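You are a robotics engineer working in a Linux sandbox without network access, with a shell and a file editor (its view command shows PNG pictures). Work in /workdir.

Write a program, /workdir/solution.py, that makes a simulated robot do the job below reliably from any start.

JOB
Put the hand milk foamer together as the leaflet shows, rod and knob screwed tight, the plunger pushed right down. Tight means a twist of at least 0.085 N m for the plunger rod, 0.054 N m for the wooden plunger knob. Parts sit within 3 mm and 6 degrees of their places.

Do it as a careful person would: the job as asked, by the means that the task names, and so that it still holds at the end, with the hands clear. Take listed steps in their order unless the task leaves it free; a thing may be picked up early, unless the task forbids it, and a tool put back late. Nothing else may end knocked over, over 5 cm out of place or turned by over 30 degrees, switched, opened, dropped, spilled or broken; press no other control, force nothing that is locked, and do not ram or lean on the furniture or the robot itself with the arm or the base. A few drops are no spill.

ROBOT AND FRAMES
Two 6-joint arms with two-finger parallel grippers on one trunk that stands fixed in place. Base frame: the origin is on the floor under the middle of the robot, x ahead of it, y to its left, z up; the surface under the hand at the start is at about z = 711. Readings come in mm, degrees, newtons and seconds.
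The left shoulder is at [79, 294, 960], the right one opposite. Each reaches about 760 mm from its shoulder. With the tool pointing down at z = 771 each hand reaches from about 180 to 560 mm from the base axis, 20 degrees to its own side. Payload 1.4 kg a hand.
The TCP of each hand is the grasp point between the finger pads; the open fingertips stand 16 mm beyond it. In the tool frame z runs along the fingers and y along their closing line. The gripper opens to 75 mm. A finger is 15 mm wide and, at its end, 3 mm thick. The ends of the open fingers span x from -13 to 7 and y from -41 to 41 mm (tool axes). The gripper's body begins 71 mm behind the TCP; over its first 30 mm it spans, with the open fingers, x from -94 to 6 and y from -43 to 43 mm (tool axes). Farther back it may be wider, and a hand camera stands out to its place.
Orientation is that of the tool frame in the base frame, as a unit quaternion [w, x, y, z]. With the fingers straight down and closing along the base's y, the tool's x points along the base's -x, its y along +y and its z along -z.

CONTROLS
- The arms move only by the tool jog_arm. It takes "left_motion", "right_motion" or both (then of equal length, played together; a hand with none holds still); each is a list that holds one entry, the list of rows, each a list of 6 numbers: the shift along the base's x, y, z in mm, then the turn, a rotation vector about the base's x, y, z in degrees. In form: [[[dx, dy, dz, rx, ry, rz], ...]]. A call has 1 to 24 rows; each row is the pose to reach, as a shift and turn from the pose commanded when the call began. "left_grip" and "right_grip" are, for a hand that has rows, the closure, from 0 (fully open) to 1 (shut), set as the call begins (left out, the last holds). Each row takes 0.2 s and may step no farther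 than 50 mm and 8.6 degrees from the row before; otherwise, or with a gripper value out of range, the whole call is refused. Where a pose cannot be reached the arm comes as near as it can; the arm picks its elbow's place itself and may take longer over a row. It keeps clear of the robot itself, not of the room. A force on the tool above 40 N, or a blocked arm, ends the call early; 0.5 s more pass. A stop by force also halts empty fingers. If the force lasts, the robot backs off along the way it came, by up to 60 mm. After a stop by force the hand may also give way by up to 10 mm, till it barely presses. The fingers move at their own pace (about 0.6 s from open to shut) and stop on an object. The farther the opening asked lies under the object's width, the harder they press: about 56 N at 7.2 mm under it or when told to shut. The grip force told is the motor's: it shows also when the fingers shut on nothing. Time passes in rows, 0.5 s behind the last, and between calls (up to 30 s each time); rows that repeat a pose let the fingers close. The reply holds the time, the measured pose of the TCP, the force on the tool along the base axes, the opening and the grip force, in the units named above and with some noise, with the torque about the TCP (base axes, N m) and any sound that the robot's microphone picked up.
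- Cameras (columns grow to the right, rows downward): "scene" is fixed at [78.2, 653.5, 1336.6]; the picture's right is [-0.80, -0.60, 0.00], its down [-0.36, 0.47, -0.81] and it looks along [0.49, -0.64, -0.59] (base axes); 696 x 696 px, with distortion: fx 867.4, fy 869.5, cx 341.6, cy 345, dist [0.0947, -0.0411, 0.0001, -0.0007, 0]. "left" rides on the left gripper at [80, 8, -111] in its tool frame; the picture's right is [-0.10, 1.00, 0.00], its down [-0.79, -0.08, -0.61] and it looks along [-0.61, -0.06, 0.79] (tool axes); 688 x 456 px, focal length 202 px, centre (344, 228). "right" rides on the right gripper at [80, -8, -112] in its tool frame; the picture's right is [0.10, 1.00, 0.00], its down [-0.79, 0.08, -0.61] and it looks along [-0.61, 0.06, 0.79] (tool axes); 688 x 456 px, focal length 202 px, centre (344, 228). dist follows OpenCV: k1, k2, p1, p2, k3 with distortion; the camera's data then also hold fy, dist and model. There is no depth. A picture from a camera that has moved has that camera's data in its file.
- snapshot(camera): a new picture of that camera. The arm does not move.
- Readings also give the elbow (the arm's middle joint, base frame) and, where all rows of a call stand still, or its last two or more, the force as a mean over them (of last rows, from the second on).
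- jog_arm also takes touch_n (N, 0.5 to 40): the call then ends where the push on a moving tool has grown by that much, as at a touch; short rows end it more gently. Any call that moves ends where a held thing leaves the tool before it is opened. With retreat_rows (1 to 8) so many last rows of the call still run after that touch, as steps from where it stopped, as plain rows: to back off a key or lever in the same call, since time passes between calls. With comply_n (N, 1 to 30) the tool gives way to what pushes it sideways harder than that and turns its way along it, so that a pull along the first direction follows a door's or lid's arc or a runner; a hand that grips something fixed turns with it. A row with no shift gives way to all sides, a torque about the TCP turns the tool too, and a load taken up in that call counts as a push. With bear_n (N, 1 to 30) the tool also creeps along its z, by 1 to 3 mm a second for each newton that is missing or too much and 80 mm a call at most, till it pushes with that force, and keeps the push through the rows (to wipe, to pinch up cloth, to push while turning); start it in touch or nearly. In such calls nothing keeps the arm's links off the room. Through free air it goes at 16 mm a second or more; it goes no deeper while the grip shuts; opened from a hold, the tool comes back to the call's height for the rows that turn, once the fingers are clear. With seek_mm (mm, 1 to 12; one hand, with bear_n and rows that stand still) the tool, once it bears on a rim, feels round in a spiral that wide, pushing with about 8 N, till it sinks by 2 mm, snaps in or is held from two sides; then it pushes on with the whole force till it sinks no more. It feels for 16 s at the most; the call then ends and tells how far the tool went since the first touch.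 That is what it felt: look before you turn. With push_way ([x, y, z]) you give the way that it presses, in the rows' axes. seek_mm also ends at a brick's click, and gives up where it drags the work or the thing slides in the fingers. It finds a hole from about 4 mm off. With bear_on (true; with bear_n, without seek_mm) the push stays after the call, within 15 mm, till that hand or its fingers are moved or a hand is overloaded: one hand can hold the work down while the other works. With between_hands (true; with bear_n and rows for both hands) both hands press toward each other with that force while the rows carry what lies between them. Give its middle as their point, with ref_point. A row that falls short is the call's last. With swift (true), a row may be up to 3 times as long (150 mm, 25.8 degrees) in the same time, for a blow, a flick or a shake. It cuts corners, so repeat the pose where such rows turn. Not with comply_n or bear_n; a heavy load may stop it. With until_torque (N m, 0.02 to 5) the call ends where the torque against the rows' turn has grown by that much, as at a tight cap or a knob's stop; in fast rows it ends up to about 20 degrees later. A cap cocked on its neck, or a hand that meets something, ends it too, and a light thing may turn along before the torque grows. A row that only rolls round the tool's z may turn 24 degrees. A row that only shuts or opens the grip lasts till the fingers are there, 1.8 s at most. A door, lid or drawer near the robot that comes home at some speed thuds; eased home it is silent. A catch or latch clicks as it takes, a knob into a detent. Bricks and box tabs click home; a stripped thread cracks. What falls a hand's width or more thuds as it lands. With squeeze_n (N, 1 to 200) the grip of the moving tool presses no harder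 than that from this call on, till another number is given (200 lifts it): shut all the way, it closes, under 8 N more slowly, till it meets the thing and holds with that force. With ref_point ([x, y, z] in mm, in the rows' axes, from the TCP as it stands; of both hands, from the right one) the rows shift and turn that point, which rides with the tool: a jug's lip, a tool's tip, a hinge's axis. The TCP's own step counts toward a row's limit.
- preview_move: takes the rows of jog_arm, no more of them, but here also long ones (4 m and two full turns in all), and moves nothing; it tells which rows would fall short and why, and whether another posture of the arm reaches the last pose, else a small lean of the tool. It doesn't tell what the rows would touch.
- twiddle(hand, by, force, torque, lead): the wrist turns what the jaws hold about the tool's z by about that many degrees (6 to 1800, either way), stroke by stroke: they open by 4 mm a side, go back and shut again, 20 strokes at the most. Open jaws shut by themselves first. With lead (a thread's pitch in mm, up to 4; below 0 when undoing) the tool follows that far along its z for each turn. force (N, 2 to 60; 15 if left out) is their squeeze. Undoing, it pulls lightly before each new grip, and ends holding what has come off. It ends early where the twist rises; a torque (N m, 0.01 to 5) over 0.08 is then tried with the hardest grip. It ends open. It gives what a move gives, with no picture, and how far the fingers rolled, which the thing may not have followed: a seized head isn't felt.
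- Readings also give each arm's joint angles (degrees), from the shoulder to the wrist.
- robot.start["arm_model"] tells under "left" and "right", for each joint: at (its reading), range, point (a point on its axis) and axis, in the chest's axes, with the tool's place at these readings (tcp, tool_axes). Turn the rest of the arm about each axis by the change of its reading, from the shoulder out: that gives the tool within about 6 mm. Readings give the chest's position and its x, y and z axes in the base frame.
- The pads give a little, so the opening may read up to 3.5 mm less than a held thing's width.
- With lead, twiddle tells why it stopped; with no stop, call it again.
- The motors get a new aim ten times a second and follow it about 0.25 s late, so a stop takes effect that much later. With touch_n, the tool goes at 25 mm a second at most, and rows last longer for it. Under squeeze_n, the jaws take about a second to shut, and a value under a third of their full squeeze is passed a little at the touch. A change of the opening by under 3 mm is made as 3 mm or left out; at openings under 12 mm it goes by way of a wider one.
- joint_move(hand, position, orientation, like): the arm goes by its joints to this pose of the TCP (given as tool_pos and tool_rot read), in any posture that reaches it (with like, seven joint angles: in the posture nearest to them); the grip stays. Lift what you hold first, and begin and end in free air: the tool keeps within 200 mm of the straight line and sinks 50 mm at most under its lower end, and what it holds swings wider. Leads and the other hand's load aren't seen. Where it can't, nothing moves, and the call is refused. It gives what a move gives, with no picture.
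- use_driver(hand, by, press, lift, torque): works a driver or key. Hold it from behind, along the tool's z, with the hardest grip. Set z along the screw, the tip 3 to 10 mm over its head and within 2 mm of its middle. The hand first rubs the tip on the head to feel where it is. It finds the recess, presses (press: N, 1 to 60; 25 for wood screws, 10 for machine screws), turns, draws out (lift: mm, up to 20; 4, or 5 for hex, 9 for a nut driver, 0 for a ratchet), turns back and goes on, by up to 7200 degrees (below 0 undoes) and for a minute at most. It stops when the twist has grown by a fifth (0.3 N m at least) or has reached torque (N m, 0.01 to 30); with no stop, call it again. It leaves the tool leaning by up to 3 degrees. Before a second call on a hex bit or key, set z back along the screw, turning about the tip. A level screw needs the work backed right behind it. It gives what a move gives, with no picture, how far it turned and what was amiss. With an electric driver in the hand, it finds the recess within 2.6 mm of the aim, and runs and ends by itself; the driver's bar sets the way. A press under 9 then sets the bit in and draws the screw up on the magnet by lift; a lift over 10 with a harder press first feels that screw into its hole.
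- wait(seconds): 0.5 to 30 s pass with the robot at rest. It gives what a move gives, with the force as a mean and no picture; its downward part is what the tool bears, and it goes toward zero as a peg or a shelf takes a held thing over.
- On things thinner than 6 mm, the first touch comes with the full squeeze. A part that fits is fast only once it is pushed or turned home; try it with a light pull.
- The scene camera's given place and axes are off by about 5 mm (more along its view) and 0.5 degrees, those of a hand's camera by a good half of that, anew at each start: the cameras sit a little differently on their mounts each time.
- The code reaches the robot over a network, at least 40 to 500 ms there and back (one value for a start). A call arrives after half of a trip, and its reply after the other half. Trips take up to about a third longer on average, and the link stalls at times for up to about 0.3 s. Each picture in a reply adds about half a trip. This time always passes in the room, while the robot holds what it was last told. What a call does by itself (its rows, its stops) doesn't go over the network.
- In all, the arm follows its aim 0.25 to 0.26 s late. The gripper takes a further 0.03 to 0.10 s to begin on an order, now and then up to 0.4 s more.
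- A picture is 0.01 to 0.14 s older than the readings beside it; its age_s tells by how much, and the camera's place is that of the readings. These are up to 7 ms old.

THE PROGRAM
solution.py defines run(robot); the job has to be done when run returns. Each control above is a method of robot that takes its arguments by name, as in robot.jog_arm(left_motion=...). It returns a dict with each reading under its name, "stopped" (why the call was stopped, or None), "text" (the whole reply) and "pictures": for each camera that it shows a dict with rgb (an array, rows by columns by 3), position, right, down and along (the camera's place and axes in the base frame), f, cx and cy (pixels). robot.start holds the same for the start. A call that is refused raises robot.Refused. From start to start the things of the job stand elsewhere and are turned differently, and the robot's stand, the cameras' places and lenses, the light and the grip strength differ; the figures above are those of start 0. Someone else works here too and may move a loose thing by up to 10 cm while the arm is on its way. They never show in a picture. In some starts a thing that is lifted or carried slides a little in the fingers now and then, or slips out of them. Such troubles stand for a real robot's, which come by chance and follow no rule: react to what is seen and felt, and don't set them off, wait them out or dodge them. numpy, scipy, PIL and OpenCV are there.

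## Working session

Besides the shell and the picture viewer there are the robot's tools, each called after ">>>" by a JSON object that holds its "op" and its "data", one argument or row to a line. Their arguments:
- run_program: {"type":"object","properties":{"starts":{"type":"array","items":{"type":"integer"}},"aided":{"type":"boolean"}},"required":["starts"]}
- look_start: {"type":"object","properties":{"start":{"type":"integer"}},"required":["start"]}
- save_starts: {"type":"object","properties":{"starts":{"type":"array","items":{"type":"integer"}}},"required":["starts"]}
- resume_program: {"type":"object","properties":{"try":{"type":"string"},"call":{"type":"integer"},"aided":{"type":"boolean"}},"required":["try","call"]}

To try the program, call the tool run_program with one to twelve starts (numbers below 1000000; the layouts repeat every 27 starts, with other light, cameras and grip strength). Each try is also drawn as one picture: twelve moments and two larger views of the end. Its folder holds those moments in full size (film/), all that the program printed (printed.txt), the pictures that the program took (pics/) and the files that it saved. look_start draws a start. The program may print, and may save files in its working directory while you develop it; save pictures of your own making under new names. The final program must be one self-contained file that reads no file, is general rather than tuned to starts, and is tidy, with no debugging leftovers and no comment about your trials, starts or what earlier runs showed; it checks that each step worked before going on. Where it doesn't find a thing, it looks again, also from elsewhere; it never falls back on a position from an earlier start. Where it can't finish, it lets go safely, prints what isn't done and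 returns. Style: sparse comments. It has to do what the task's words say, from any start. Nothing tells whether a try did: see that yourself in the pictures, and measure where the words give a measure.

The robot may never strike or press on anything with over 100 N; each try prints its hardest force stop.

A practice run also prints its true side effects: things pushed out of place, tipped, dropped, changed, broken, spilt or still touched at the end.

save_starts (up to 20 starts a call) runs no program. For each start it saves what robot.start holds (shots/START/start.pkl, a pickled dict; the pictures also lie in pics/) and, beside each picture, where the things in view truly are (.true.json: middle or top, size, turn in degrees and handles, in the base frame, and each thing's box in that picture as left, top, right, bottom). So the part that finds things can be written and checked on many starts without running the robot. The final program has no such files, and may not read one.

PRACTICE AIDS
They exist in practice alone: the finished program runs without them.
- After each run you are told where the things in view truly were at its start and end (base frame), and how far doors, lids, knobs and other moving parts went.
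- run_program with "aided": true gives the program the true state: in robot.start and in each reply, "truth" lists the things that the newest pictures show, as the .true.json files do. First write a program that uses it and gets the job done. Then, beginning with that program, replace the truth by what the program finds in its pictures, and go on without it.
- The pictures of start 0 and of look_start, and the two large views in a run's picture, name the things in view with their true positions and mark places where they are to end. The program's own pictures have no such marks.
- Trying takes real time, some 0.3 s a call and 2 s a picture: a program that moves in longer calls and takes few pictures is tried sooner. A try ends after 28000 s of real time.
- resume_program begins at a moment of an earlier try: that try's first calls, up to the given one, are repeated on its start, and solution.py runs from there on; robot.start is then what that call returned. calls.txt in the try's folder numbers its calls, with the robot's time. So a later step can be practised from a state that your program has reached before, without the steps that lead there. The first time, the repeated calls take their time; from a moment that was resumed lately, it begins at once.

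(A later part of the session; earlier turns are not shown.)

```bash
cd /workdir; cat src/d_world.py
```

```text
# ---------------------------------------------------------------- the table and what is on it

FOUND, SURE = 0.42, 0.56
SEEN = 0.12
MARGIN_LOADED, MARGIN_EMPTY = 18.0, 40.0
ALOFT = 930.0
FINGER_SKIN = np.array([[5 + a * (back - 5), b * thick * (1 - 0.4 * a), z]
                        for z, back, thick in ((16, -7, 3), (6, -16, 4.5), (-6, -25, 7), (-18, -32, 10), (-30, -40, 15),
                                               (-42, -48, 20), (-54, -75, 25), (-64, -94, 25))
                        for a in (0, 0.33, 0.67, 1) for b in (0, 1)])
PALM_SKIN = np.vstack([box_points(np.linspace(-94, 6, 8), np.linspace(-46, 46, 7), (-62, -96)),
                       box_points((-74, -44, -14), (-30, 0, 30), (-125, -160, -200)),
                       box_points((10, 30, 50), (-10, 10), (-114,)),
                       box_points((68, 96), (-20, 0, 20), (-104, -130))])


class World:
    def __init__(self, robot):
        self.robot, self.belief = robot, Belief()
        self.arms = [Arm(robot, self.belief, side) for side in ('left', 'right')]
        self.left, self.right = self.arms
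        self.things = {name: Body(self.belief, name, shape) for name, shape in SHAPES.items()}
        self.fixtures = {}
        self.front, self.back, self.left_end = 300.0, 740.0, 460.0

    def __getitem__(self, name):
        return self.things[name]

    def present(self):
        return [b for b in self.things.values() if b.known and b.root().known]

    def group(self, body):
        return [b for b in self.present() if b.rides_on(body)]

    def gaps(self, body, spots):
        """The room left round a thing if it stood at each of these spots."""
        solids = [(b.shape, b.pose()) for b in self.present() if not b.rides_on(body)] + list(self.fixtures.values())
        return np.min([np.full(len(spots), 500.0)] + [shape.distance(carry(inverse(T), spots + h * UP))
                       for shape, T in solids for h in (5, 25, 60)], 0) - body.shape.radius

    def calibrate(self, arm, pictures):
        """Finds how the camera truly sits on the hand, from the fingers in several pictures laid over each other."""
        blend = Picture({'rgb': np.mean([p.rgb for p in pictures], 0), 'f': pictures[0].f,
                         'cx': pictures[0].centre[0] + 0.5, 'cy': pictures[0].centre[1] + 0.5})
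        rows = carry_rows(inverse(arm.told_mount), finger_outline(arm.width))
        e = blend.match(rows, np.zeros(3), np.diag(np.square([3, 3, 3, 0.25, 0.25, 0.25])))[0]
        arm.mount = arm.told_mount @ inverse(frame(e[:3], rot(e[3:])))

    def take_room(self, arm, picture):
        def doubt():
            J = arm.jacobian(np.zeros(3))[3:]
            return J, J @ self.belief.P @ J.T

        J, S = doubt()
        R = arm.camera()[:3, :3]
        turn, noise = picture.room_turn(R, S)
        if turn @ np.linalg.solve(S + noise, turn) > 20:
            return
        H, R = np.linalg.inv(noise), rot(turn) @ R
        if norm(turn) > 1:
            self.belief.update(J, H, H @ turn, narrow=False)
        self.belief.update(doubt()[0], H, H @ rotvec(R @ arm.camera()[:3, :3].T))

    def snap(self, arm, picture=None):
        """Takes a picture, or one taken at the present posture, and works out the camera's pose for it."""
        picture = picture or arm.picture()
        self.take_room(arm, picture)
        picture.camera = arm.camera()
        return picture

    @staticmethod
    def unhidden(rows, eye, solids):
        for shape, T in solids:
            X, spot = carry(inverse(T), rows[:, :3]), carry(inverse(T), eye)
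            ray, middle = unit(X - spot), shape.height / 2 * UP - spot
            near = norm(np.cross(ray, middle), axis=1) < np.hypot(shape.radius, shape.height / 2)
            if near.any():
                near[near] = shape.hides(X[near], spot)
                rows = rows[~near]
        return rows

    def edges_of(self, body, camera, picture):
        """The edges of a thing that the picture should show, in the camera's frame, and their share of all."""
        T = body.pose()
        eye = carry(inverse(T), camera[:3, 3])
        rows = carry_rows(T, body.shape.outline(eye, max(0.8, 2 * norm(eye - body.shape.height / 2 * UP) / picture.f)))
        solids = [(b.shape, b.pose()) for b in self.present() if b is not body and not b.shape.clear]
        shown = self.unhidden(rows[picture.shows(carry(inverse(camera), rows[:, :3]))], camera[:3, 3], solids)
        return carry_rows(inverse(camera), shown), len(shown) / max(len(rows), 1)

    def template(self, picture, bodies, move, screens=()):
        """The edges and coloured dots of some things after a move, in the camera's frame; none from behind glass."""
        eye, edges, dots = picture.camera[:3, 3], [], []
        solids = [(b.shape, move @ b.pose()) for b in bodies] + [(b.shape, b.pose()) for b in screens]
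        for i, (shape, T) in enumerate(solids[:len(bodies)]):
            spot, others = carry(inverse(T), eye), solids[:i] + solids[i + 1:]
            rows = shape.outline(spot, np.clip(3 * norm(spot) / picture.f, 2, shape.radius / 2 + 2))
            rows[:, 6] = np.where(rows[:, 6] < 0, 2, shape.clear)
            # Glass is known by its printed lines from near by, and by its tint from afar.
            lined = shape.clear and norm(spot - shape.height / 2 * UP) < 200
            edges.append(self.unhidden(carry_rows(T, rows[lined | (rows[:, 6] < 2)]), eye, others))
            dots.append(self.unhidden(carry_rows(T, shape.patches(spot)[:0 if lined else None]), eye, others))
        edges, dots = (carry_rows(inverse(picture.camera), np.vstack(rows)) for rows in (edges, dots))
        return edges[::1 + len(edges) // 200], dots

    def mask(self, picture, body):
        """The pixels in which a standing thing is not confused with others."""
        drums = [carry(inverse(picture.camera) @ b.pose(), drum) for b in self.present()
                 if not b.rides_on(body) and (b.parent or not b.shape.clear) for drum in b.shape.skin()]
        return picture.without(X for X in drums if X[:, 2].min() > 20)

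    def rate(self, picture, body, move, shifts, free):
        """How well a thing, with all that is on it, would fit if it were moved and then shifted by each of shifts."""
        edges, dots = self.template(picture, self.group(body), move)
        return picture.rate(edges, dots, shifts @ picture.camera[:3, :3], free)

    def compare(self, picture, bodies, shift):
        """The scores of the edges that show only if these things have stayed, and only if they have shifted."""
        screens = [b for b in self.present() if b not in bodies]
        cases = [self.template(picture, bodies, move, screens)[0] for move in (np.eye(4), frame(shift))]
        span, scores = np.arange(-2, 2.1, 0.5), []
        for edges, rival in (cases, cases[::-1]):
            apart = norm(picture.project(edges[:, None, :3]) - picture.project(rival[:, :3]), axis=2)
            edges = edges[apart.min(1, initial=9) > 3]
            scores.append(picture.rate(edges, np.zeros((0, 7)), box_points(span, span, [0]), picture.free)[0].max())
        return scores

    @staticmethod
    def rate_foot(picture, rod, shifts):
        """How well the rod's foot fits at each shift, by its outline and by the gleam on its shoulder."""
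        T, shifts = inverse(picture.camera) @ rod.pose(), shifts @ picture.camera[:3, :3]
        eye = inverse(T)[:3, 3]
        rows = rod.shape.outline(eye, 1.0) * [1, 1, 1, 1, 1, 1, 0]
        score = picture.rate(carry_rows(T, rows[rows[:, 2] < 31]), np.zeros((0, 7)), shifts, picture.free)[0]
        az = np.arctan2(eye[1], eye[0]) + np.linspace(-1, 1, 15)
        arcs = [carry(T, np.c_[r * np.cos(az), r * np.sin(az), 0 * az + z]) for r, z in ((7, 24), (5.3, 29), (3.1, 35))]
        side, shoulder, shaft = (sample(picture.soft, picture.project(X + shifts[:, None])).mean(2) for X in arcs)
        return score + 0.35 * np.tanh(np.maximum(shoulder - np.maximum(side, shaft), 0).mean(1) / 28)

    def follow_slide(self, picture, body):
        """Takes in how far a held thing has slid down between the fingers."""
        tool, top = body.parent.pose(), max(b.point(b.shape.height)[2] for b in self.group(body))
        drops = np.arange(-3, np.clip(top - carry(tool, 16 * UP)[2], 6, 34), 0.6)
        shifts = box_points(drops, (-0.8, 0, 0.8), [0])[:, :2] @ np.array([-body.pose()[:3, 2], tool[:3, 1]])
        score = (self.rate_foot(picture, body, shifts) if body.name == 'rod'
                 else self.rate(picture, body, np.eye(4), shifts, picture.free)[0])
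        seen = picture.project(carry(inverse(picture.camera), body.point() + np.vstack([np.zeros(3), shifts])))
        if score.max() > max(2 * SEEN, 1.2 * score[norm(seen[1:] - seen[0], axis=1) < 1.5].max()):
            body.move(frame(shifts[score.argmax()]))
            body.loosen([0.5, 0.5, 1, 0, 0.5, 0])

    def track(self, arm, picture, body):
        """Looks for a thing round its believed pose, as it may slide in the fingers or be dragged on the table.
        Gives the score there, or None if it is out of view."""
        if body.parent:
            tool, span, free = body.parent.pose(), np.arange(-12, 12.1, 1.2), picture.free
            shifts, pivot = box_points(span, [0], span) @ tool[:3, :3].T, carry(tool, [0, 0, 10])
            angles = np.arange(-36, 37, 3.0)
            moves = [turned(np.eye(4), rot(angle * tool[:3, 1]), pivot) for angle in angles]
        else:
            span, free = np.arange(-16, 16.1), self.mask(picture, body)
            shifts, angles, moves = box_points(span, span, [0]), np.zeros(1), [np.eye(4)]
        score, shown = np.moveaxis([self.rate(picture, body, move, shifts, free) for move in moves], 1, 0)
        far = np.hypot(norm(shifts, axis=1), angles[:, None] / 2)
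        if shown.flat[far.argmin()] < 0.15:
            return None
        i, j = np.unravel_index(np.argmax(score * (1 - far / 150)), score.shape)
        here = score[far < 1.8].max()
        if score[i, j] > max(SEEN, 1.15 * here):
            before, move = self.agreement(arm, picture, body), shifted(moves[i], shifts[j])
            doubts = self.belief.P.copy()
            body.move(move)
            body.loosen([1.5, 1.5, 1.5, 1, 2, 1] if body.parent else [1, 1, 0, 0, 0, 0])
            if self.agreement(arm, picture, body) >= before + (0.1 + abs(angles[i]) / 80 if body.parent else 0):
                return score[i, j]
            body.move(inverse(move))
            self.belief.P = doubts
        return here

    def agreement(self, arm, picture, body):
        return sum(self.measure(arm, picture, b, learn=False) or 0 for b in self.group(body))

    def measure(self, arm, picture, body, learn=True):
        """Fits one thing in a picture. Gives the share of its edges that were found, or None if it is out of view."""
        camera, middle = arm.camera(), body.point(body.shape.height / 2)
        rows, visible = self.edges_of(body, camera, picture)
        if len(rows) < 14 or visible < 0.2:
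            return None
        J = np.kron(np.eye(2), camera[:3, :3].T) @ (body.jacobian(middle) - arm.jacobian(middle))
        S = J @ self.belief.P @ J.T
        e, H, g, share = picture.match(rows, carry(inverse(camera), middle), S, body.shape.clear)
        if e @ (g - H @ e) > 30:
            share = min(share, 0.3)
        if learn and share > FOUND:
            # A held thing looks the same in every picture, so further ones add little.
            weight = 1 / (1 + body.root().repeats) ** 2 if body.rides_on(arm) else 1
            self.belief.update(J, weight * H, weight * g)
        return share

    def look(self, arm, *restless, picture=None, carried=False):
        """Takes a picture into the filter, and notes for each thing how well it was where it is believed to be."""
        picture = self.snap(arm, picture)
        for body in restless:
            if carried:
                self.follow_slide(picture, body)
            body.score = self.track(arm, picture, body)
        shown = {b: len(self.edges_of(b, picture.camera, picture)[0]) for b in self.present()
                 if norm(b.point() - picture.camera[:3, 3]) < 480}
        for body in self.things.values():
            body.match = None
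        order = {b: (b.shape.clear, np.trace(b.doubt(arm)[:3, :3]) / count) for b, count in shown.items() if count}
        for body in sorted(order, key=order.get):
            body.match = self.measure(arm, picture, body)
        for body in shown:
            body.repeats += body.parent is arm and self.match(body) > FOUND
        picture.camera = arm.camera()
        return picture

    def match(self, body):
        """How well a thing, or anything on it, was seen in the last picture."""
        return max((b.match or 0 for b in self.group(body)), default=0)

    def clearance(self, arm, poses, width=None, ignore=(), between=()):
        """The least gap for each tool pose between the hand, with what it holds, and everything else."""
        poses = np.array(poses).reshape(-1, 4, 4)
        fingers = np.vstack(both_fingers(FINGER_SKIN, arm.width if width is None else width))
        tool = inverse(arm.pose())
        held = [carry(tool @ b.pose(), drum) for b in self.group(arm) for drum in b.shape.skin()]
        skin = np.vstack([PALM_SKIN, fingers] + held)
        X = np.einsum('nij,kj->nki', poses[:, :3, :3], skin) + poses[:, None, :3, 3]
        gap = X[:, :len(PALM_SKIN), 2].min(1) - TABLE
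        wrist, along = poses[:, :3] @ [-44, 0, -166, 1], poses[:, :3, 2]
        out = unit((wrist - arm.shoulder) * [1, 1, 0])
        knuckle = wrist - 74 * unit(out * np.sum(out * along, 1, keepdims=True) + UP * along)
        for shape, T in self.fixtures.values():
            for joint in (wrist, knuckle, knuckle - 80 * out):
                gap = np.minimum(gap, shape.distance(carry(inverse(T), joint)) - 42)
        solids = [(b.shape, b.pose(), b in between) for b in self.present() if not b.rides_on(arm) and b not in ignore]
        for shape, T, gripped in solids + [(shape, T, False) for shape, T in self.fixtures.values()]:
            Y = X[:, :len(PALM_SKIN)] if gripped else X
            gap = np.minimum(gap, shape.distance(carry(inverse(T), Y.reshape(-1, 3))).reshape(len(Y), -1).min(1))
        return gap

    def raised(self, arm, T, z):
        """The pose T lifted to the height z, and drawn in toward the shoulder as far as the reach demands."""
        inward = unit((arm.shoulder - T[:3, 3]) * [1, 1, 0])
        for pull in range(0, 160, 15):
            via = shifted(T, max(z - T[2, 3], 0) * UP + pull * inward)
            if arm.solve(via, 1) is not None:
                return via
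        return None

    def inside(self, points):
        """How far points lie within the table's front and left edges."""
        return np.minimum(points[..., 0] - self.front, self.left_end - points[..., 1])

    def route(self, arm, start, T, z, lane):
        """Joint waypoints up from start to the height z, across (drawn in to x = lane) and down to T."""
        rising = z > start[2, 3] + 1
        a, b = self.raised(arm, start, z) if rising else start, self.raised(arm, T, z)
        if a is None or b is None:
            return None
        up, down, last = arm.line(a, start, 20) if rising else [arm.q], arm.line(T, b, 20), arm.solve(b)
        if up is None or down is None or last is None:
            return None
        low, high = sorted([a[:3, 3], b[:3, 3]], key=lambda point: point[2])
        turns = []
        for q in np.linspace(up[-1], last, 2 + int(abs(last[0] - up[-1][0]) / 7)):
            via = arm.pose(q)
            out = (via[:3, 3] - arm.shoulder) * [1, 1, 0]
            via = shifted(via, out * min(max((lane - arm.shoulder[0]) / out[0], 270 / norm(out)) - 1, 0))
            if self.group(arm):
                via[2, 3] = np.clip(high[2] + 130 - 1.2 * norm((via[:3, 3] - high)[:2]), low[2], high[2])
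            turns.append(arm.solve(via, 0.3))
        return up, [up[-1], *(q for q in turns if q is not None), last], down

    def plan(self, arm, T, floor=TABLE, width=None):
        """Joint waypoints to the true pose T by the lowest clear way above the floor, or None.
        A load is kept over the table where that can be done."""
        start, best, margin = arm.pose(), (-np.inf, None), MARGIN_LOADED if self.group(arm) else MARGIN_EMPTY
        ends = np.minimum(self.clearance(arm, [start, T], width) - 3, MARGIN_LOADED)
        low, high = sorted([start[2, 3], T[2, 3]])
        heights = np.arange(max(low, floor), max(high + 80, TABLE + 330), 24)
        for z, lane in itertools.product(heights, self.front + np.array([500, 80, 35, -30, -100])):
            route = self.route(arm, start, T, z, lane)
            if route is None:
                continue
            up, turns, down = route
            across = [arm.pose(q) for a, b in zip(turns, turns[1:])
                      for q in np.linspace(a, b, int(np.abs((b - a) * [4, 3, 3, 2, 2, 1]).max() / 6) + 2)[1:]]
            along = np.cumsum(norm(np.diff([P[:3, 3] for P in across[:1] + across], axis=0), axis=1) + 1)
            need = np.minimum(margin, np.minimum(ends[0] + along / 3, ends[1] + (along[-1] - along) / 3))
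            poses = np.array([arm.pose(q) for q in up] + across + [arm.pose(q) for q in down])
            gap = self.clearance(arm, poses, width)
            spare = np.min(gap - np.r_[[ends[0]] * len(up), need, [ends[1]] * len(down)])
            for load in self.group(arm)[:1]:
                inside = self.inside((poses @ inverse(start) @ load.pose())[:, :3, 3])
                spare = min(spare, 0) + min(inside.min() + 8 - min(30, inside[0], inside[-1]), 0) / 20
            if spare > best[0] and gap.min() > min(4, *ends):
                best = spare, up + turns[1:] + down
            if spare >= 0:
                break
        return best[1]

    def go(self, arm, path, width=None):
        if arm.follow(path, width=width)['stopped']:
            raise Trouble(f'the {arm.side} hand was stopped on its way')

    def travel(self, arm, T, floor=TABLE, width=None):
        path = self.plan(arm, T, floor, width) or floor > TABLE and self.plan(arm, T, TABLE, width)
        if not path:
            raise Trouble(f'there is no clear way for the {arm.side} hand')
        self.go(arm, path, width)

    def park(self, arm):
        T = frame([290, 380 * arm.sign, 960], attitude(0, 10))
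        if norm(arm.pose()[:3, 3] - T[:3, 3]) > 30:
            self.travel(arm, T, ALOFT)

    def make_room(self, arm):
        self.park(self.right if arm is self.left else self.left)

    def stances(self, arm, point, grip, rises, **how):
        """The pose grip (relative to an upright frame at point) turned to each way that is in reach and clear over
        the range of rises, as (merit, pose), best first."""
        ahead = np.arctan2(*(point - arm.shoulder)[1::-1]) / RAD + np.arctan2(*grip[:2, 1]) / RAD
        found = []
        for yaw in range(-120, 121, 10) if norm(point - arm.shoulder) < 800 else ():
            T = frame(point, rot([0, 0, ahead + yaw])) @ grip
            joints = [arm.solve(shifted(T, rise * UP), 1) for rise in rises]
            if all(q is not None for q in joints):
                room = min(np.min(np.minimum(q - LOWEST, HIGHEST - q)) for q in joints)
                found.append((min(room, 25) / 3 - abs(yaw) / 40, T))
        if not found:
            return []
        heights = np.linspace(rises[0], rises[-1], 2 + int((rises[-1] - rises[0]) / 20))
        gaps = self.clearance(arm, [shifted(T, h * UP) for _, T in found for h in heights], **how)
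        found = [(merit + min(gap, 20) / 2 - 2 * max(10 - gap, 0), T)
                 for (merit, T), gap in zip(found, gaps.reshape(len(found), -1).min(1)) if gap > 3]
        return sorted(found, key=lambda s: -s[0])
```

```bash
cd /workdir; cat src/e_finder.py
```

```text
# ---------------------------------------------------------------- finding things

# Two sets of poses from which the left hand sees the table: position, yaw and pitch. The right hand mirrors them.
LOOKOUTS = ((((400, 230, 960), -15, 25), ((380, 170, 960), -45, 10), ((380, 300, 960), 20, 30)),
            (((440, 300, 950), -35, 15), ((440, 90, 950), -10, 15), ((430, 160, 950), 35, 15)))
PEG_HEIGHT, STAND_FLOOR = 22.0, 6.0
PLANT = Lathe((0, 0), (56, 0), (56, 90), (30, 90), (30, 250), (75, 250), (75, 380), (100, 380), (100, 620), (0, 620))
PEG = Lathe((0, 0), (6, 0), (6, 32), (0, 32))


class Finder:
    def __init__(self, world):
        self.world, self.calibrated = world, False

    def tour(self, lookouts):
        """Pictures of the whole table, each with the arm and the posture that it was taken at."""
        w, views = self.world, []
        for arm in w.arms:
            w.make_room(arm)
            for (x, y, z), yaw, pitch in lookouts:
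                w.travel(arm, frame([x, y * arm.sign, z], attitude(yaw * arm.sign, pitch)), ALOFT)
                views.append((arm, arm.q, arm.picture()))
            if not self.calibrated:
                w.calibrate(arm, [picture for owner, _, picture in views if owner is arm])
        w.park(w.right)
        self.calibrated = True
        self.replay(views, w.snap)
        return views

    def replay(self, views, use):
        now = [(arm, arm.q) for arm in self.world.arms]
        for arm, q, picture in views:
            arm.moved_to(q)
            use(arm, picture=picture)
            picture.maps.clear()
        for arm, q in now:
            arm.moved_to(q)

    def scan(self, pictures, body, xs, ys, z):
        """The best score for a thing on a grid at the height z, and its place."""
        w = self.world
        spots = box_points(xs, ys, [z]).reshape(len(xs), len(ys), 3)
        total, weight = np.zeros((2, len(xs), len(ys)))
        for picture in pictures:
            free, (score, shown) = w.mask(picture, body), np.zeros((2, len(xs), len(ys)))
            for i, j in itertools.product(range(0, len(xs), 30), range(0, len(ys), 30)):
                cell = np.s_[i:i + 30, j:j + 30]
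                X = spots[cell].reshape(-1, 3)
                if picture.shows(carry(inverse(picture.camera), X)).any():
                    rated = w.rate(picture, body, frame(X.mean(0) - body.point()), X - X.mean(0), free)
                    score[cell], shown[cell] = np.reshape(rated, (2, *score[cell].shape))
            shown *= shown > 0.3
            total += shown * (score + cv2.dilate(score, np.ones((5, 5))) * (len(pictures) > 1))
            weight += shown
        merit = (total / np.maximum(weight, 0.6 * min(len(pictures), 3)) / min(len(pictures), 2)).ravel()
        spots = spots.reshape(-1, 3)
        if z < TABLE + 5:
            merit[w.gaps(body, spots) < -8] = 0
        return merit.max(), spots[merit.argmax()]

    def locate(self, pictures, body, least, near=None):
        """Searches for a thing that stands upright, and puts it there if it scores well enough."""
        w, handle = self.world, self.world['handle']
        low, high, step = np.array([w.front, -480]), np.array([w.back, w.left_end]), 3.0
        if near is not None:
            low, high, step = np.maximum(low, near[:2] - 130), np.minimum(high, near[:2] + 130), 2.0
        xs, ys = (np.arange(a, b, step) for a, b in zip(low, high))
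        before = body.known, handle.known
        body.known, handle.known = True, handle.known and body is not handle.parent
        grids = [(xs, ys, TABLE)]
        if 'disc' in body.name:
            grids.append((xs, ys, TABLE + PEG_HEIGHT))
        if body is w['rod']:
            x, y, z = w['stand'].point(STAND_FLOOR)
            grids.append((x + np.arange(-6, 7, 2), y + np.arange(-6, 7, 2), z))
        score, spot = max((self.scan(pictures, body, *grid) for grid in grids), key=lambda found: found[0])
        body.known, handle.known = before
        if score > least:
            body.put(None, frame(spot), [3, 3, 0.1 if spot[2] == TABLE else 0.5, 0.1, 0.1, 3])
            if body is w['holder']:
                self.find_handle(pictures)
        return score > least

    def find_handle(self, pictures):
        w, cup, handle = self.world, self.world['holder'], self.world['handle']
        handle.put(cup, frame([HANDLE_OUT, 0, 0]), [1, 0.1, 1, 0, 0, 0])
        merit = []
        for angle in range(0, 360, 30):
            move = turned(np.eye(4), rot(angle * UP), cup.point())
            out = (move @ handle.pose() - cup.pose())[:3, 3]
            shifts = np.array([rot(a * UP) @ out - out for a in range(-15, 15, 2)])
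            rated = [w.rate(p, handle, move, shifts, p.free) for p in pictures]
            merit += list(sum(score * shown for score, shown in rated) / (0.5 + sum(shown for _, shown in rated)))
        cup.move(turned(np.eye(4), rot((2 * np.argmax(merit) - 15) * UP), cup.point()))

    def find_plant(self, pictures):
        """Finds the potted plant by the near side of its stems."""
        spots = box_points(np.arange(450, 800, 4), np.arange(-500, 500, 4), [TABLE])
        green = count = 0
        for p in pictures:
            X = carry(inverse(p.camera), spots[:, None] + box_points([-12], [0], np.arange(80, 160, 8)))
            green += np.sum(p.shows(X) * p.at(cv2.GaussianBlur(p.paint('green'), (0, 0), 2), p.project(X)), 1)
            count += p.shows(X).sum(1)
        merit = green / FULL / (count + 10)
        if merit.max() > 0.2:
            self.world.fixtures['plant'] = PLANT, frame(spots[merit.argmax()])

    @staticmethod
    def table_beyond(pictures, line, way):
        """How far the table top goes on from a line of points on it: to the first long edge in the pictures."""
        offsets, votes = np.arange(-8, 130, 2.0), 0
        for p in pictures:
            X = carry(inverse(p.camera), line + offsets[:, None, None] * way)
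            grey, shown = sample(p.soft, p.project(X)).mean(2), p.shows(X)
            steps = np.array([np.median(step[both]) if both.sum() > 30 else 0
                              for step, both in zip(grey[3:] - grey[:-3], shown[3:] & shown[:-3])])
            votes += np.clip(steps, -10, 10)
        votes = np.abs(votes)
        return offsets[np.argmax(votes > 0.8 * votes.max())] + 3 if votes.max() > 15 else 0.0

    def find_bounds(self, pictures):
        w = self.world
        corners = np.array([b.point() + side * b.shape.radius for b in w.present() if not b.parent for side in (-1, 1)])
        (front, right, _), (back, left, _) = corners.min(0), corners.max(0)
        line = np.linspace([front, right - 150, TABLE], [front, left, TABLE], 120)
        w.front = front - self.table_beyond(pictures, line, [-1, 0, 0])
        line = np.linspace([w.front + 10, left, TABLE], [back, left, TABLE], 80)
        w.left_end = left + self.table_beyond(pictures, line, [0, 1, 0])
        w.back = max([back] + [T[0, 3] for _, T in w.fixtures.values()])
        w.fixtures['back'] = Block([0, -600, 0], [100, 600, 300]), frame([w.back + 25, 0, TABLE], rot([0, 15, 0]))

    def find_rest(self):
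        w = self.world
        black, red = (w[name].point() * [1, 1, 0] + TABLE * UP for name in ('black disc', 'red disc'))
        board = frame((black + red) / 2, swing(np.array([1.0, 0, 0]), unit(black - red)))
        w.fixtures.update({'rest': (Block([-82, -27, 0], [82, 27, 12]), board),
                           'black peg': (PEG, frame(black)), 'red peg': (PEG, frame(red))})

    def search(self, bodies):
        """Looks all over the table for things, and again from elsewhere for those not found."""
        w = self.world
        for lookouts in LOOKOUTS:
            views = self.tour(lookouts)
            pictures = [picture for _, _, picture in views]
            if 'plant' not in w.fixtures:
                self.find_plant(pictures)
            for body in bodies:
                if not body.known:
                    self.locate(pictures, body, 0.15)
            self.replay(views, w.look)
            missing = [body.name for body in bodies if not body.known]
            if not missing:
                return pictures
        raise Trouble(f'the {" and the ".join(missing)} cannot be seen standing on the table')

    def survey(self):
        w = self.world
        w['rod'].put(w['stand'], frame(STAND_FLOOR * UP), [0.5, 0.5, 0.3, 1.5, 1.5, 0])
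        pictures = self.search([b for b in w.things.values() if b.name not in ('handle', 'rod')])
        self.find_bounds(pictures)
        self.find_rest()

    def find(self, body):
        if not body.root().known:
            self.search([body.root()])

    def confirm(self, arm, body):
        """Looks at a standing thing. Raises Moved if it is not where it was, having found it again if it can."""
        w, root = self.world, body.root()
        for _ in range(2):
            picture = w.look(arm, root)
            if root.score is None or w.match(root) > (FOUND if root.score > SEEN else SURE):
                return
            root.jolt(2)
        if self.locate([picture], root, max(0.25, 1.3 * root.score), root.point()):
            w.look(arm, root)
        elif root.score > 1.5 * SEEN:
            return
        else:
            root.known = False
        raise Moved(f'the {root.name} is not where it was')

    def confirm_seat(self, body):
        """Sees that a thing sits where it was put; if that is in doubt, also that it stands nowhere else."""
        w, sightings = self.world, []
        nearest = min(w.arms, key=lambda arm: norm(arm.pose()[:3, 3] - body.point()))

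        def look(arm, picture):
            w.look(arm, picture=picture)
            sightings.append(w.match(body))

        for _ in range(2):
            self.confirm(nearest, body)
            sightings.append(w.match(body))
            if sightings[-1] > SURE:
                return
            body.jolt(2.5)
        views = self.tour(LOOKOUTS[0])
        self.replay(views, look)
        if sorted(sightings)[-2] < SURE and self.locate([picture for _, _, picture in views], body, 0.25):
            raise Moved(f'the {body.name} has come off')
        if max(sightings) < FOUND:
            raise Trouble(f'the {body.name} cannot be seen in its place')
```

```bash
cd /workdir; cat src/f_handling.py
```

```text
# ---------------------------------------------------------------- picking up, fitting and putting down

# Where a thing is gripped: the part, the height of the fingers' lowest corner on it, and its width there.
HOLDS = {
    'holder': (('holder', 12, 67.5), ('handle', 62, 16.6)),
    'beaker': (('beaker', 85, 60),),
    'plate': (('plate', 1.2, 52),),
    'black disc': (('black disc', -5, 52),),
    'spacer': (('spacer', 1.2, 17.8),),
    'red disc': (('red disc', -5, 52),),
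    'rod': (('rod', 100, 6.2),),
    'lid': (('lid', 15.5, 22),),
    'knob': (('knob', 5, 26.7),),
}
SQUEEZE = {'holder': 200, 'handle': 200, 'rod': 45}
# Where a hole is felt for: along and across the camera's view, which tells distance least well.
PROBES = ((0, 0), (-1, 0), (1, 0), (-2, 0), (2, 0), (0, 0), (-3, 0), (3, 0), (-0.5, 1), (0.5, -1), (1.5, 1), (-1.5, -1),
          (-4, 0), (4, 0))
Way = collections.namedtuple('Way', 'merit arm pitch part low width pose')
Errand = collections.namedtuple('Errand', 'goal rises ignore')
Sweep = collections.namedtuple('Sweep', 'angle arm part low width grip home')


def hold(low, pitch):
    """The tool's pose on an upright thing, with the fingers' lowest corner at the height low."""
    across = pitch / 7.5 - 1
    drop = max((edge - across) * np.sin(pitch * RAD) for edge in (6.5, -5.9))
    return frame((low + drop) * UP, attitude(0, pitch)) @ inverse(frame([across, 0, 16]))


def opened(width, by=22):
    return min(FULL_WIDTH, width + by)


class Hands:
    def __init__(self, world, finder):
        self.world, self.finder = world, finder
        self.spot = Body(world.belief, 'table')
        self.way, self.held = None, None

    def ways(self, body):
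        """All ways to grip a thing where it stands, best first."""
        w, found = self.world, []
        for name, low, width in HOLDS['rod' if w['rod'].parent is body else body.name]:
            part = w[name]
            low = max(low, TABLE + 1.2 - part.point()[2])
            for arm, pitch in itertools.product(w.arms, (0, 15, 30, 45)):
                for merit, T in w.stances(arm, part.point(), hold(low, pitch), (0, 45), width=opened(width),
                                          between=w.group(part) if name == 'plate' else [part]):
                    if body.name == 'holder':
                        in_line = abs(T[:3, 1] @ unit(w['handle'].point() - body.point()))
                        merit += 3 * in_line if name == 'handle' else -5 if in_line < 0.7 else -np.inf
                    if merit > -np.inf:
                        found.append(Way(merit - pitch / 6, arm, pitch, part, low, width, T))
        return sorted(found, key=lambda way: -way.merit)

    def choose(self, body, errands):
        """The best way to grip a thing for the first of these errands that can be done, and the path to there."""
        w, kinds = self.world, {}
        for way in self.ways(body):
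            kinds.setdefault((way.arm, way.pitch, way.part), way)
        for goal, rises, ignore in errands:
            rated = []
            for way in kinds.values():
                there = w.stances(way.arm, goal, shifted(way.pose, -body.point()), rises,
                                  width=opened(way.width, 16), ignore=ignore + w.group(body))
                rated += [way._replace(merit=way.merit + merit) for merit, _ in there[:1]]
            for way in sorted(rated, key=lambda way: -way.merit):
                path = w.plan(way.arm, shifted(way.pose, 45 * UP), width=opened(way.width))
                if path:
                    return way, path
                del kinds[way.arm, way.pitch, way.part]
        raise Trouble(f'no hand can get at the {body.name}')

    def take(self, body, errands):
        way, path = self.choose(body, errands)
        w, arm, part = self.world, way.arm, way.part
        grip = shifted(way.pose, -part.point())
        w.make_room(arm)
        w.go(arm, path, opened(way.width))
        for rise in (16, 0):
            self.finder.confirm(arm, part)
            if norm(part.point() + grip[:3, 3] - way.pose[:3, 3]) > 12:
                raise Moved(f'the {body.name} stands aside')
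            arm.slide(shifted(grip, part.point() + rise * UP), 10 if rise else 6)
        for _ in range(4):
            self.finder.confirm(arm, part)
            miss = part.point() + grip[:3, 3] - arm.pose()[:3, 3]
            if norm(miss * [1, 1, 1.4]) < 1.7:
                break
            arm.inch(arm.pose()[:3, 3], miss)
        self.shut(arm, part, way.width, SQUEEZE.get(part.name, 30))
        base, self.way, self.held = body.parent, way, body
        body.hand_to(arm)
        arm.slide(shifted(arm.pose(), 24 * UP), 6)
        if base:
            base.jolt(3)
        self.check_grip(1.0, carried=True)

    def shut(self, arm, part, width, squeeze):
        arm.grip(0, squeeze_n=squeeze)
        if not -4.5 < arm.width - width < 2.5:
            self.open_and_rise(arm, opened(width))
            part.jolt(4)
            raise Trouble(f'the fingers missed the {part.name}')

    def check_grip(self, shaken=0.0, *restless, carried=False):
        """Looks how the held thing lies in the fingers, or finds that it has gone."""
        w, way, body = self.world, self.way, self.held
        if way.arm.width < way.width - 4.5:
            body.settle(TABLE, 0)
            body.known = False
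            self.let_go()
            raise Trouble(f'the {body.name} slipped out of the fingers')
        for amount in (shaken, 1, 2):
            if amount:
                body.loosen(amount * np.array([1.5, 1.5, 1.5, 1.5, 2, 1]), carry(inverse(body.local()), 10 * UP))
            w.look(way.arm, *[body] * (amount > 0), *restless, carried=carried)
            if w.match(body) > FOUND:
                return

    def upright(self):
        """The tool's pose, relative to the foot of what it holds, that stands that thing upright."""
        foot = self.held.point()
        return shifted(turned(self.way.arm.pose(), swing(self.held.pose()[:3, 2], UP), foot), -foot)

    def bring(self, errand):
        """Carries the held thing to the highest of the errand's rises over its goal; False if that is out of reach.
        Over other parts, a thing that can slide far in the fingers is given room for that."""
        w, arm, (goal, rises, ignore) = self.world, self.way.arm, errand
        may_slide = bool(ignore) and self.way.part.shape.height - self.way.low > 25
        for _, T in w.stances(arm, goal, self.upright(), rises, ignore=ignore, width=opened(self.way.width, 16))[:6]:
            higher = shifted(T, (rises[-1] + 16) * UP)
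            roomy = may_slide and arm.solve(higher, 1) is not None and w.clearance(arm, higher)[0] > MARGIN_LOADED
            path = roomy and w.plan(arm, higher) or w.plan(arm, shifted(T, rises[-1] * UP))
            if path:
                w.make_room(arm)
                w.go(arm, path)
                self.check_grip(0.5, carried=True)
                return True
        return False

    def open_and_rise(self, arm, width):
        arm.grip(width, squeeze_n=200)
        above = self.world.raised(arm, arm.pose(), arm.pose()[2, 3] + 45)
        if above is not None:
            arm.slide(above)

    def let_go(self):
        way, self.way, self.held = self.way, None, None
        self.open_and_rise(way.arm, opened(way.width, 16))

    def set_down(self, errands):
        """Stands the held thing on the first of these places that is in reach."""
        arm, body = self.way.arm, self.held
        spot = next((errand.goal for errand in errands if self.bring(errand)), None)
        if spot is None:
            raise Trouble(f'there is no room to put the {body.name} down')
        self.spot.put(None, frame(spot), np.zeros(6))
        self.hover(self.spot, 4, 3)
        self.check_grip()
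        arm.inch(body.point(), (TABLE - 1.5 - body.point()[2]) * UP, learn=False)
        body.settle(TABLE, 1.5)
        self.let_go()
        self.finder.confirm(arm, body)

    def over(self, target, height):
        """The tool's pose that holds its load on the target's axis at that height."""
        foot = self.held.point()
        T = turned(self.way.arm.pose(), swing(self.held.pose()[:3, 2], target.pose()[:3, 2]), foot)
        return shifted(T, target.point(height) - foot)

    def hover(self, target, height, within, aside=0.0):
        arm, body = self.way.arm, self.held
        for count in range(7):
            miss = target.point(height) + aside - body.point()
            lean = rotvec(swing(body.pose()[:3, 2], target.pose()[:3, 2]))
            if norm(miss[:2]) < within and abs(miss[2]) < 1 and norm(lean) < 1.5:
                return
            if (norm(miss) > 5 or norm(lean) > 2.5) and count < 3:
                arm.slide(shifted(self.over(target, height + 2), aside), 4)
                self.check_grip()
            else:
                arm.inch(body.point(), miss * min(1, 5 / norm(miss)), lean)

    def watch(self, target, dragged, play=None):
        """Looks at the held thing after it has touched its target. Gives where its foot is on the target."""
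        target.jolt(dragged)
        if play:
            self.held.tie(target, play)
        self.check_grip(0, target.root())
        return self.held.seen_from(target)

    def sink(self, target, mouth, enough):
        """Lets the held thing down on the target's mouth while it goes deeper. Gives where its foot gets to."""
        foot, least = self.held.seen_from(target), 0.2
        for count in itertools.count():
            self.way.arm.inch(self.held.point(), -np.clip(foot[2] - mouth + 4, 4, 7) * UP, learn=False)
            foot = self.watch(target, 1.2)
            depth = mouth - foot[2]
            if not (least < depth < enough or count == 0 and depth < -1):
                return foot
            least = max(depth + 1.5, least)

    def caught(self, target, fit):
        """Lifts the held thing to see whether the plunger comes along, and sets it back unless that stays behind.
        Gives None if the picture does not tell."""
        w, arm, body = self.world, self.way.arm, self.held
        start = arm.pose()
        arm.slide(shifted(start, (25 if target is w['plate'] else 42) * UP), 6)
        plunger = [b for b in w.group(w['plate']) if b.name != 'lid']
        stayed, risen = w.compare(w.snap(arm), plunger, body.point() - target.point(fit.seat))
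        verdict = None if max(stayed, risen) < 0.22 else bool(risen > stayed)
        if verdict is not False:
            arm.slide(start, 4)
            arm.inch(body.point(), np.clip(fit.seat - 1.5 - body.seen_from(target)[2], -5, 0) * UP, learn=False)
        self.watch(target, 2.5)
        return verdict

    def enter(self, target, fit):
        """Feels for the target's mouth with the held thing, at one point after another, till it goes on."""
        arm, body, start, unsure, drift = self.way.arm, self.held, target.point(), 0, np.zeros(3)
        threaded = fit.mouth - fit.seat < 5
        view = unit((body.point() - arm.camera()[:3, 3]) * [1, 1, 0])
        for count, (along, across) in enumerate(PROBES):
            aside = fit.play * (along * view + across * np.cross(UP, view)) - 0.6 * drift
            aim = target, fit.mouth + 2 + 1.5 * threaded, 0.45 * fit.play, aside
            self.hover(*aim)
            self.watch(target, 0.5)
            self.hover(*aim)
            foot = self.sink(target, fit.mouth, min(5.5, 0.7 * (fit.mouth - fit.seat)))
            # The soft arm strays sideways as it presses; later probes allow for that.
            drift += (np.clip(body.point() - target.point() - aside, -4, 4) * [1, 1, 0] - drift) / (count + 1)
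            verdict = self.caught(target, fit) if threaded else fit.mouth - foot[2] > 5.5 or None
            unsure += verdict is None and foot[2] - fit.seat < 1.1 and norm(foot[:2]) < 1.8
            if verdict or unsure == 3:
                return
            if verdict is None:
                arm.inch(body.point(), (3 + np.clip(fit.mouth - foot[2], 1, 4)) * UP, learn=False)
                self.watch(target, 0.7)
            if norm(target.point() - start) > 20:
                break
            if count % 4 == 2:
                arm.slide(self.over(target, fit.mouth + 15), 6)
                self.check_grip(0.7)
        self.withdraw(target, fit)

    def withdraw(self, target, fit):
        self.way.arm.slide(self.over(target, fit.mouth + 15), 6)
        raise Trouble(f'the {self.held.name} does not go on the {target.name}')

    def lower(self, target, height, play):
        """Slides the held thing along the target's axis down to that height. Gives how far short it stays."""
        now = self.held.seen_from(target)[2]
        for _ in range(2 + int((now - height) / 30)):
            if now > height + 1.5:
                self.way.arm.slide(self.over(target, max(height, now - 35)), 4)
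                now = self.watch(target, 1.5, play)[2]
        return now - height

    def arc(self, arm, about, angle, step, shift=0):
        start, shares = arm.pose(), np.linspace(0, 1, int(abs(angle) / step) + 2)[1:]
        path = [arm.solve(shifted(turned(start, rot(UP * angle * t), about), shift * t)) for t in shares]
        return list(itertools.takewhile(lambda q: q is not None, path))

    def sweep(self, part, low, width, pitches):
        """The widest clear sweep of a hand round a part that it grips at the height low, or None."""
        w, best = self.world, None
        for arm, pitch in itertools.product(w.arms, pitches):
            ahead = np.arctan2(*(part.point() - arm.shoulder)[1::-1]) / RAD
            grips = [frame(R=rot([0, 0, ahead + yaw])) @ hold(low, pitch) for yaw in range(-105, 106, 10)]
            poses = [shifted(grip, part.point()) for grip in grips]
            outward, angle = unit((part.point() - arm.shoulder) * [1, 1, 0]), -10
            for grip, T, gap in zip(grips, poses, w.clearance(arm, poses, opened(width), between=[part])):
                fine = gap > 10 and all(arm.solve(shifted(T, d), 1) is not None for d in (8 * outward, -6 * UP))
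                angle = angle + 10 if fine else -10
                above = [shifted(T, h * UP) for h in np.linspace(10, part.shape.height - low + 25, 5)]
                if (angle > (best.angle if best else 20) and arm.solve(above[-1], 1) is not None
                        and w.clearance(arm, above, opened(width), between=[part]).min() > 7):
                    best = Sweep(angle, arm, part, low, width, grip, part.point())
        return best

    def go_round(self, sweep):
        self.world.make_room(sweep.arm)
        self.world.travel(sweep.arm, shifted(sweep.grip, sweep.part.point() + 18 * UP), width=opened(sweep.width))
        self.finder.confirm(sweep.arm, sweep.part)

    def stroke(self, sweep, press, angle):
        """Turns a part clockwise while pressing it down, and swings back open. Gives the turn and the twist met."""
        arm, part, angle = sweep.arm, sweep.part, min(angle, sweep.angle)
        arm.slide(shifted(sweep.grip, part.point()), 6)
        self.shut(arm, part, sweep.width, 200)
        start, swift, twists = arm.pose(), angle > 100, []
        axis = carry(start, carry(inverse(start), part.point(sweep.low + 8)) * [1, 0, 1])
        # The work tends to creep over the table, so each long stroke draws it back a little.
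        homeward = (sweep.home - part.point()) * [1, 1, 0] * swift
        path = self.arc(arm, axis, -angle, 11 if swift else 4, homeward / max(3, norm(homeward) / 3))
        arm.lean(0, press)
        for piece in np.array_split(path, 1 if swift else 3) if len(path) > 2 else ():
            arm.follow(piece, turn=13, press=press, rest=False, swift=swift)
            twists.append(arm.torque[2])
        arm.lean(press, 0)
        arm.grip(opened(sweep.width))
        back = rotvec(start[:3, :3] @ arm.pose()[:3, :3].T)[2] % 360
        part.jolt(2.5)
        if not twists or back > 300:
            raise Trouble(f'the {part.name} is out of reach')
        arm.follow(self.arc(arm, axis, back, 14) or [arm.q], turn=16, swift=True)
        return back, np.mean(twists[-2:])
```

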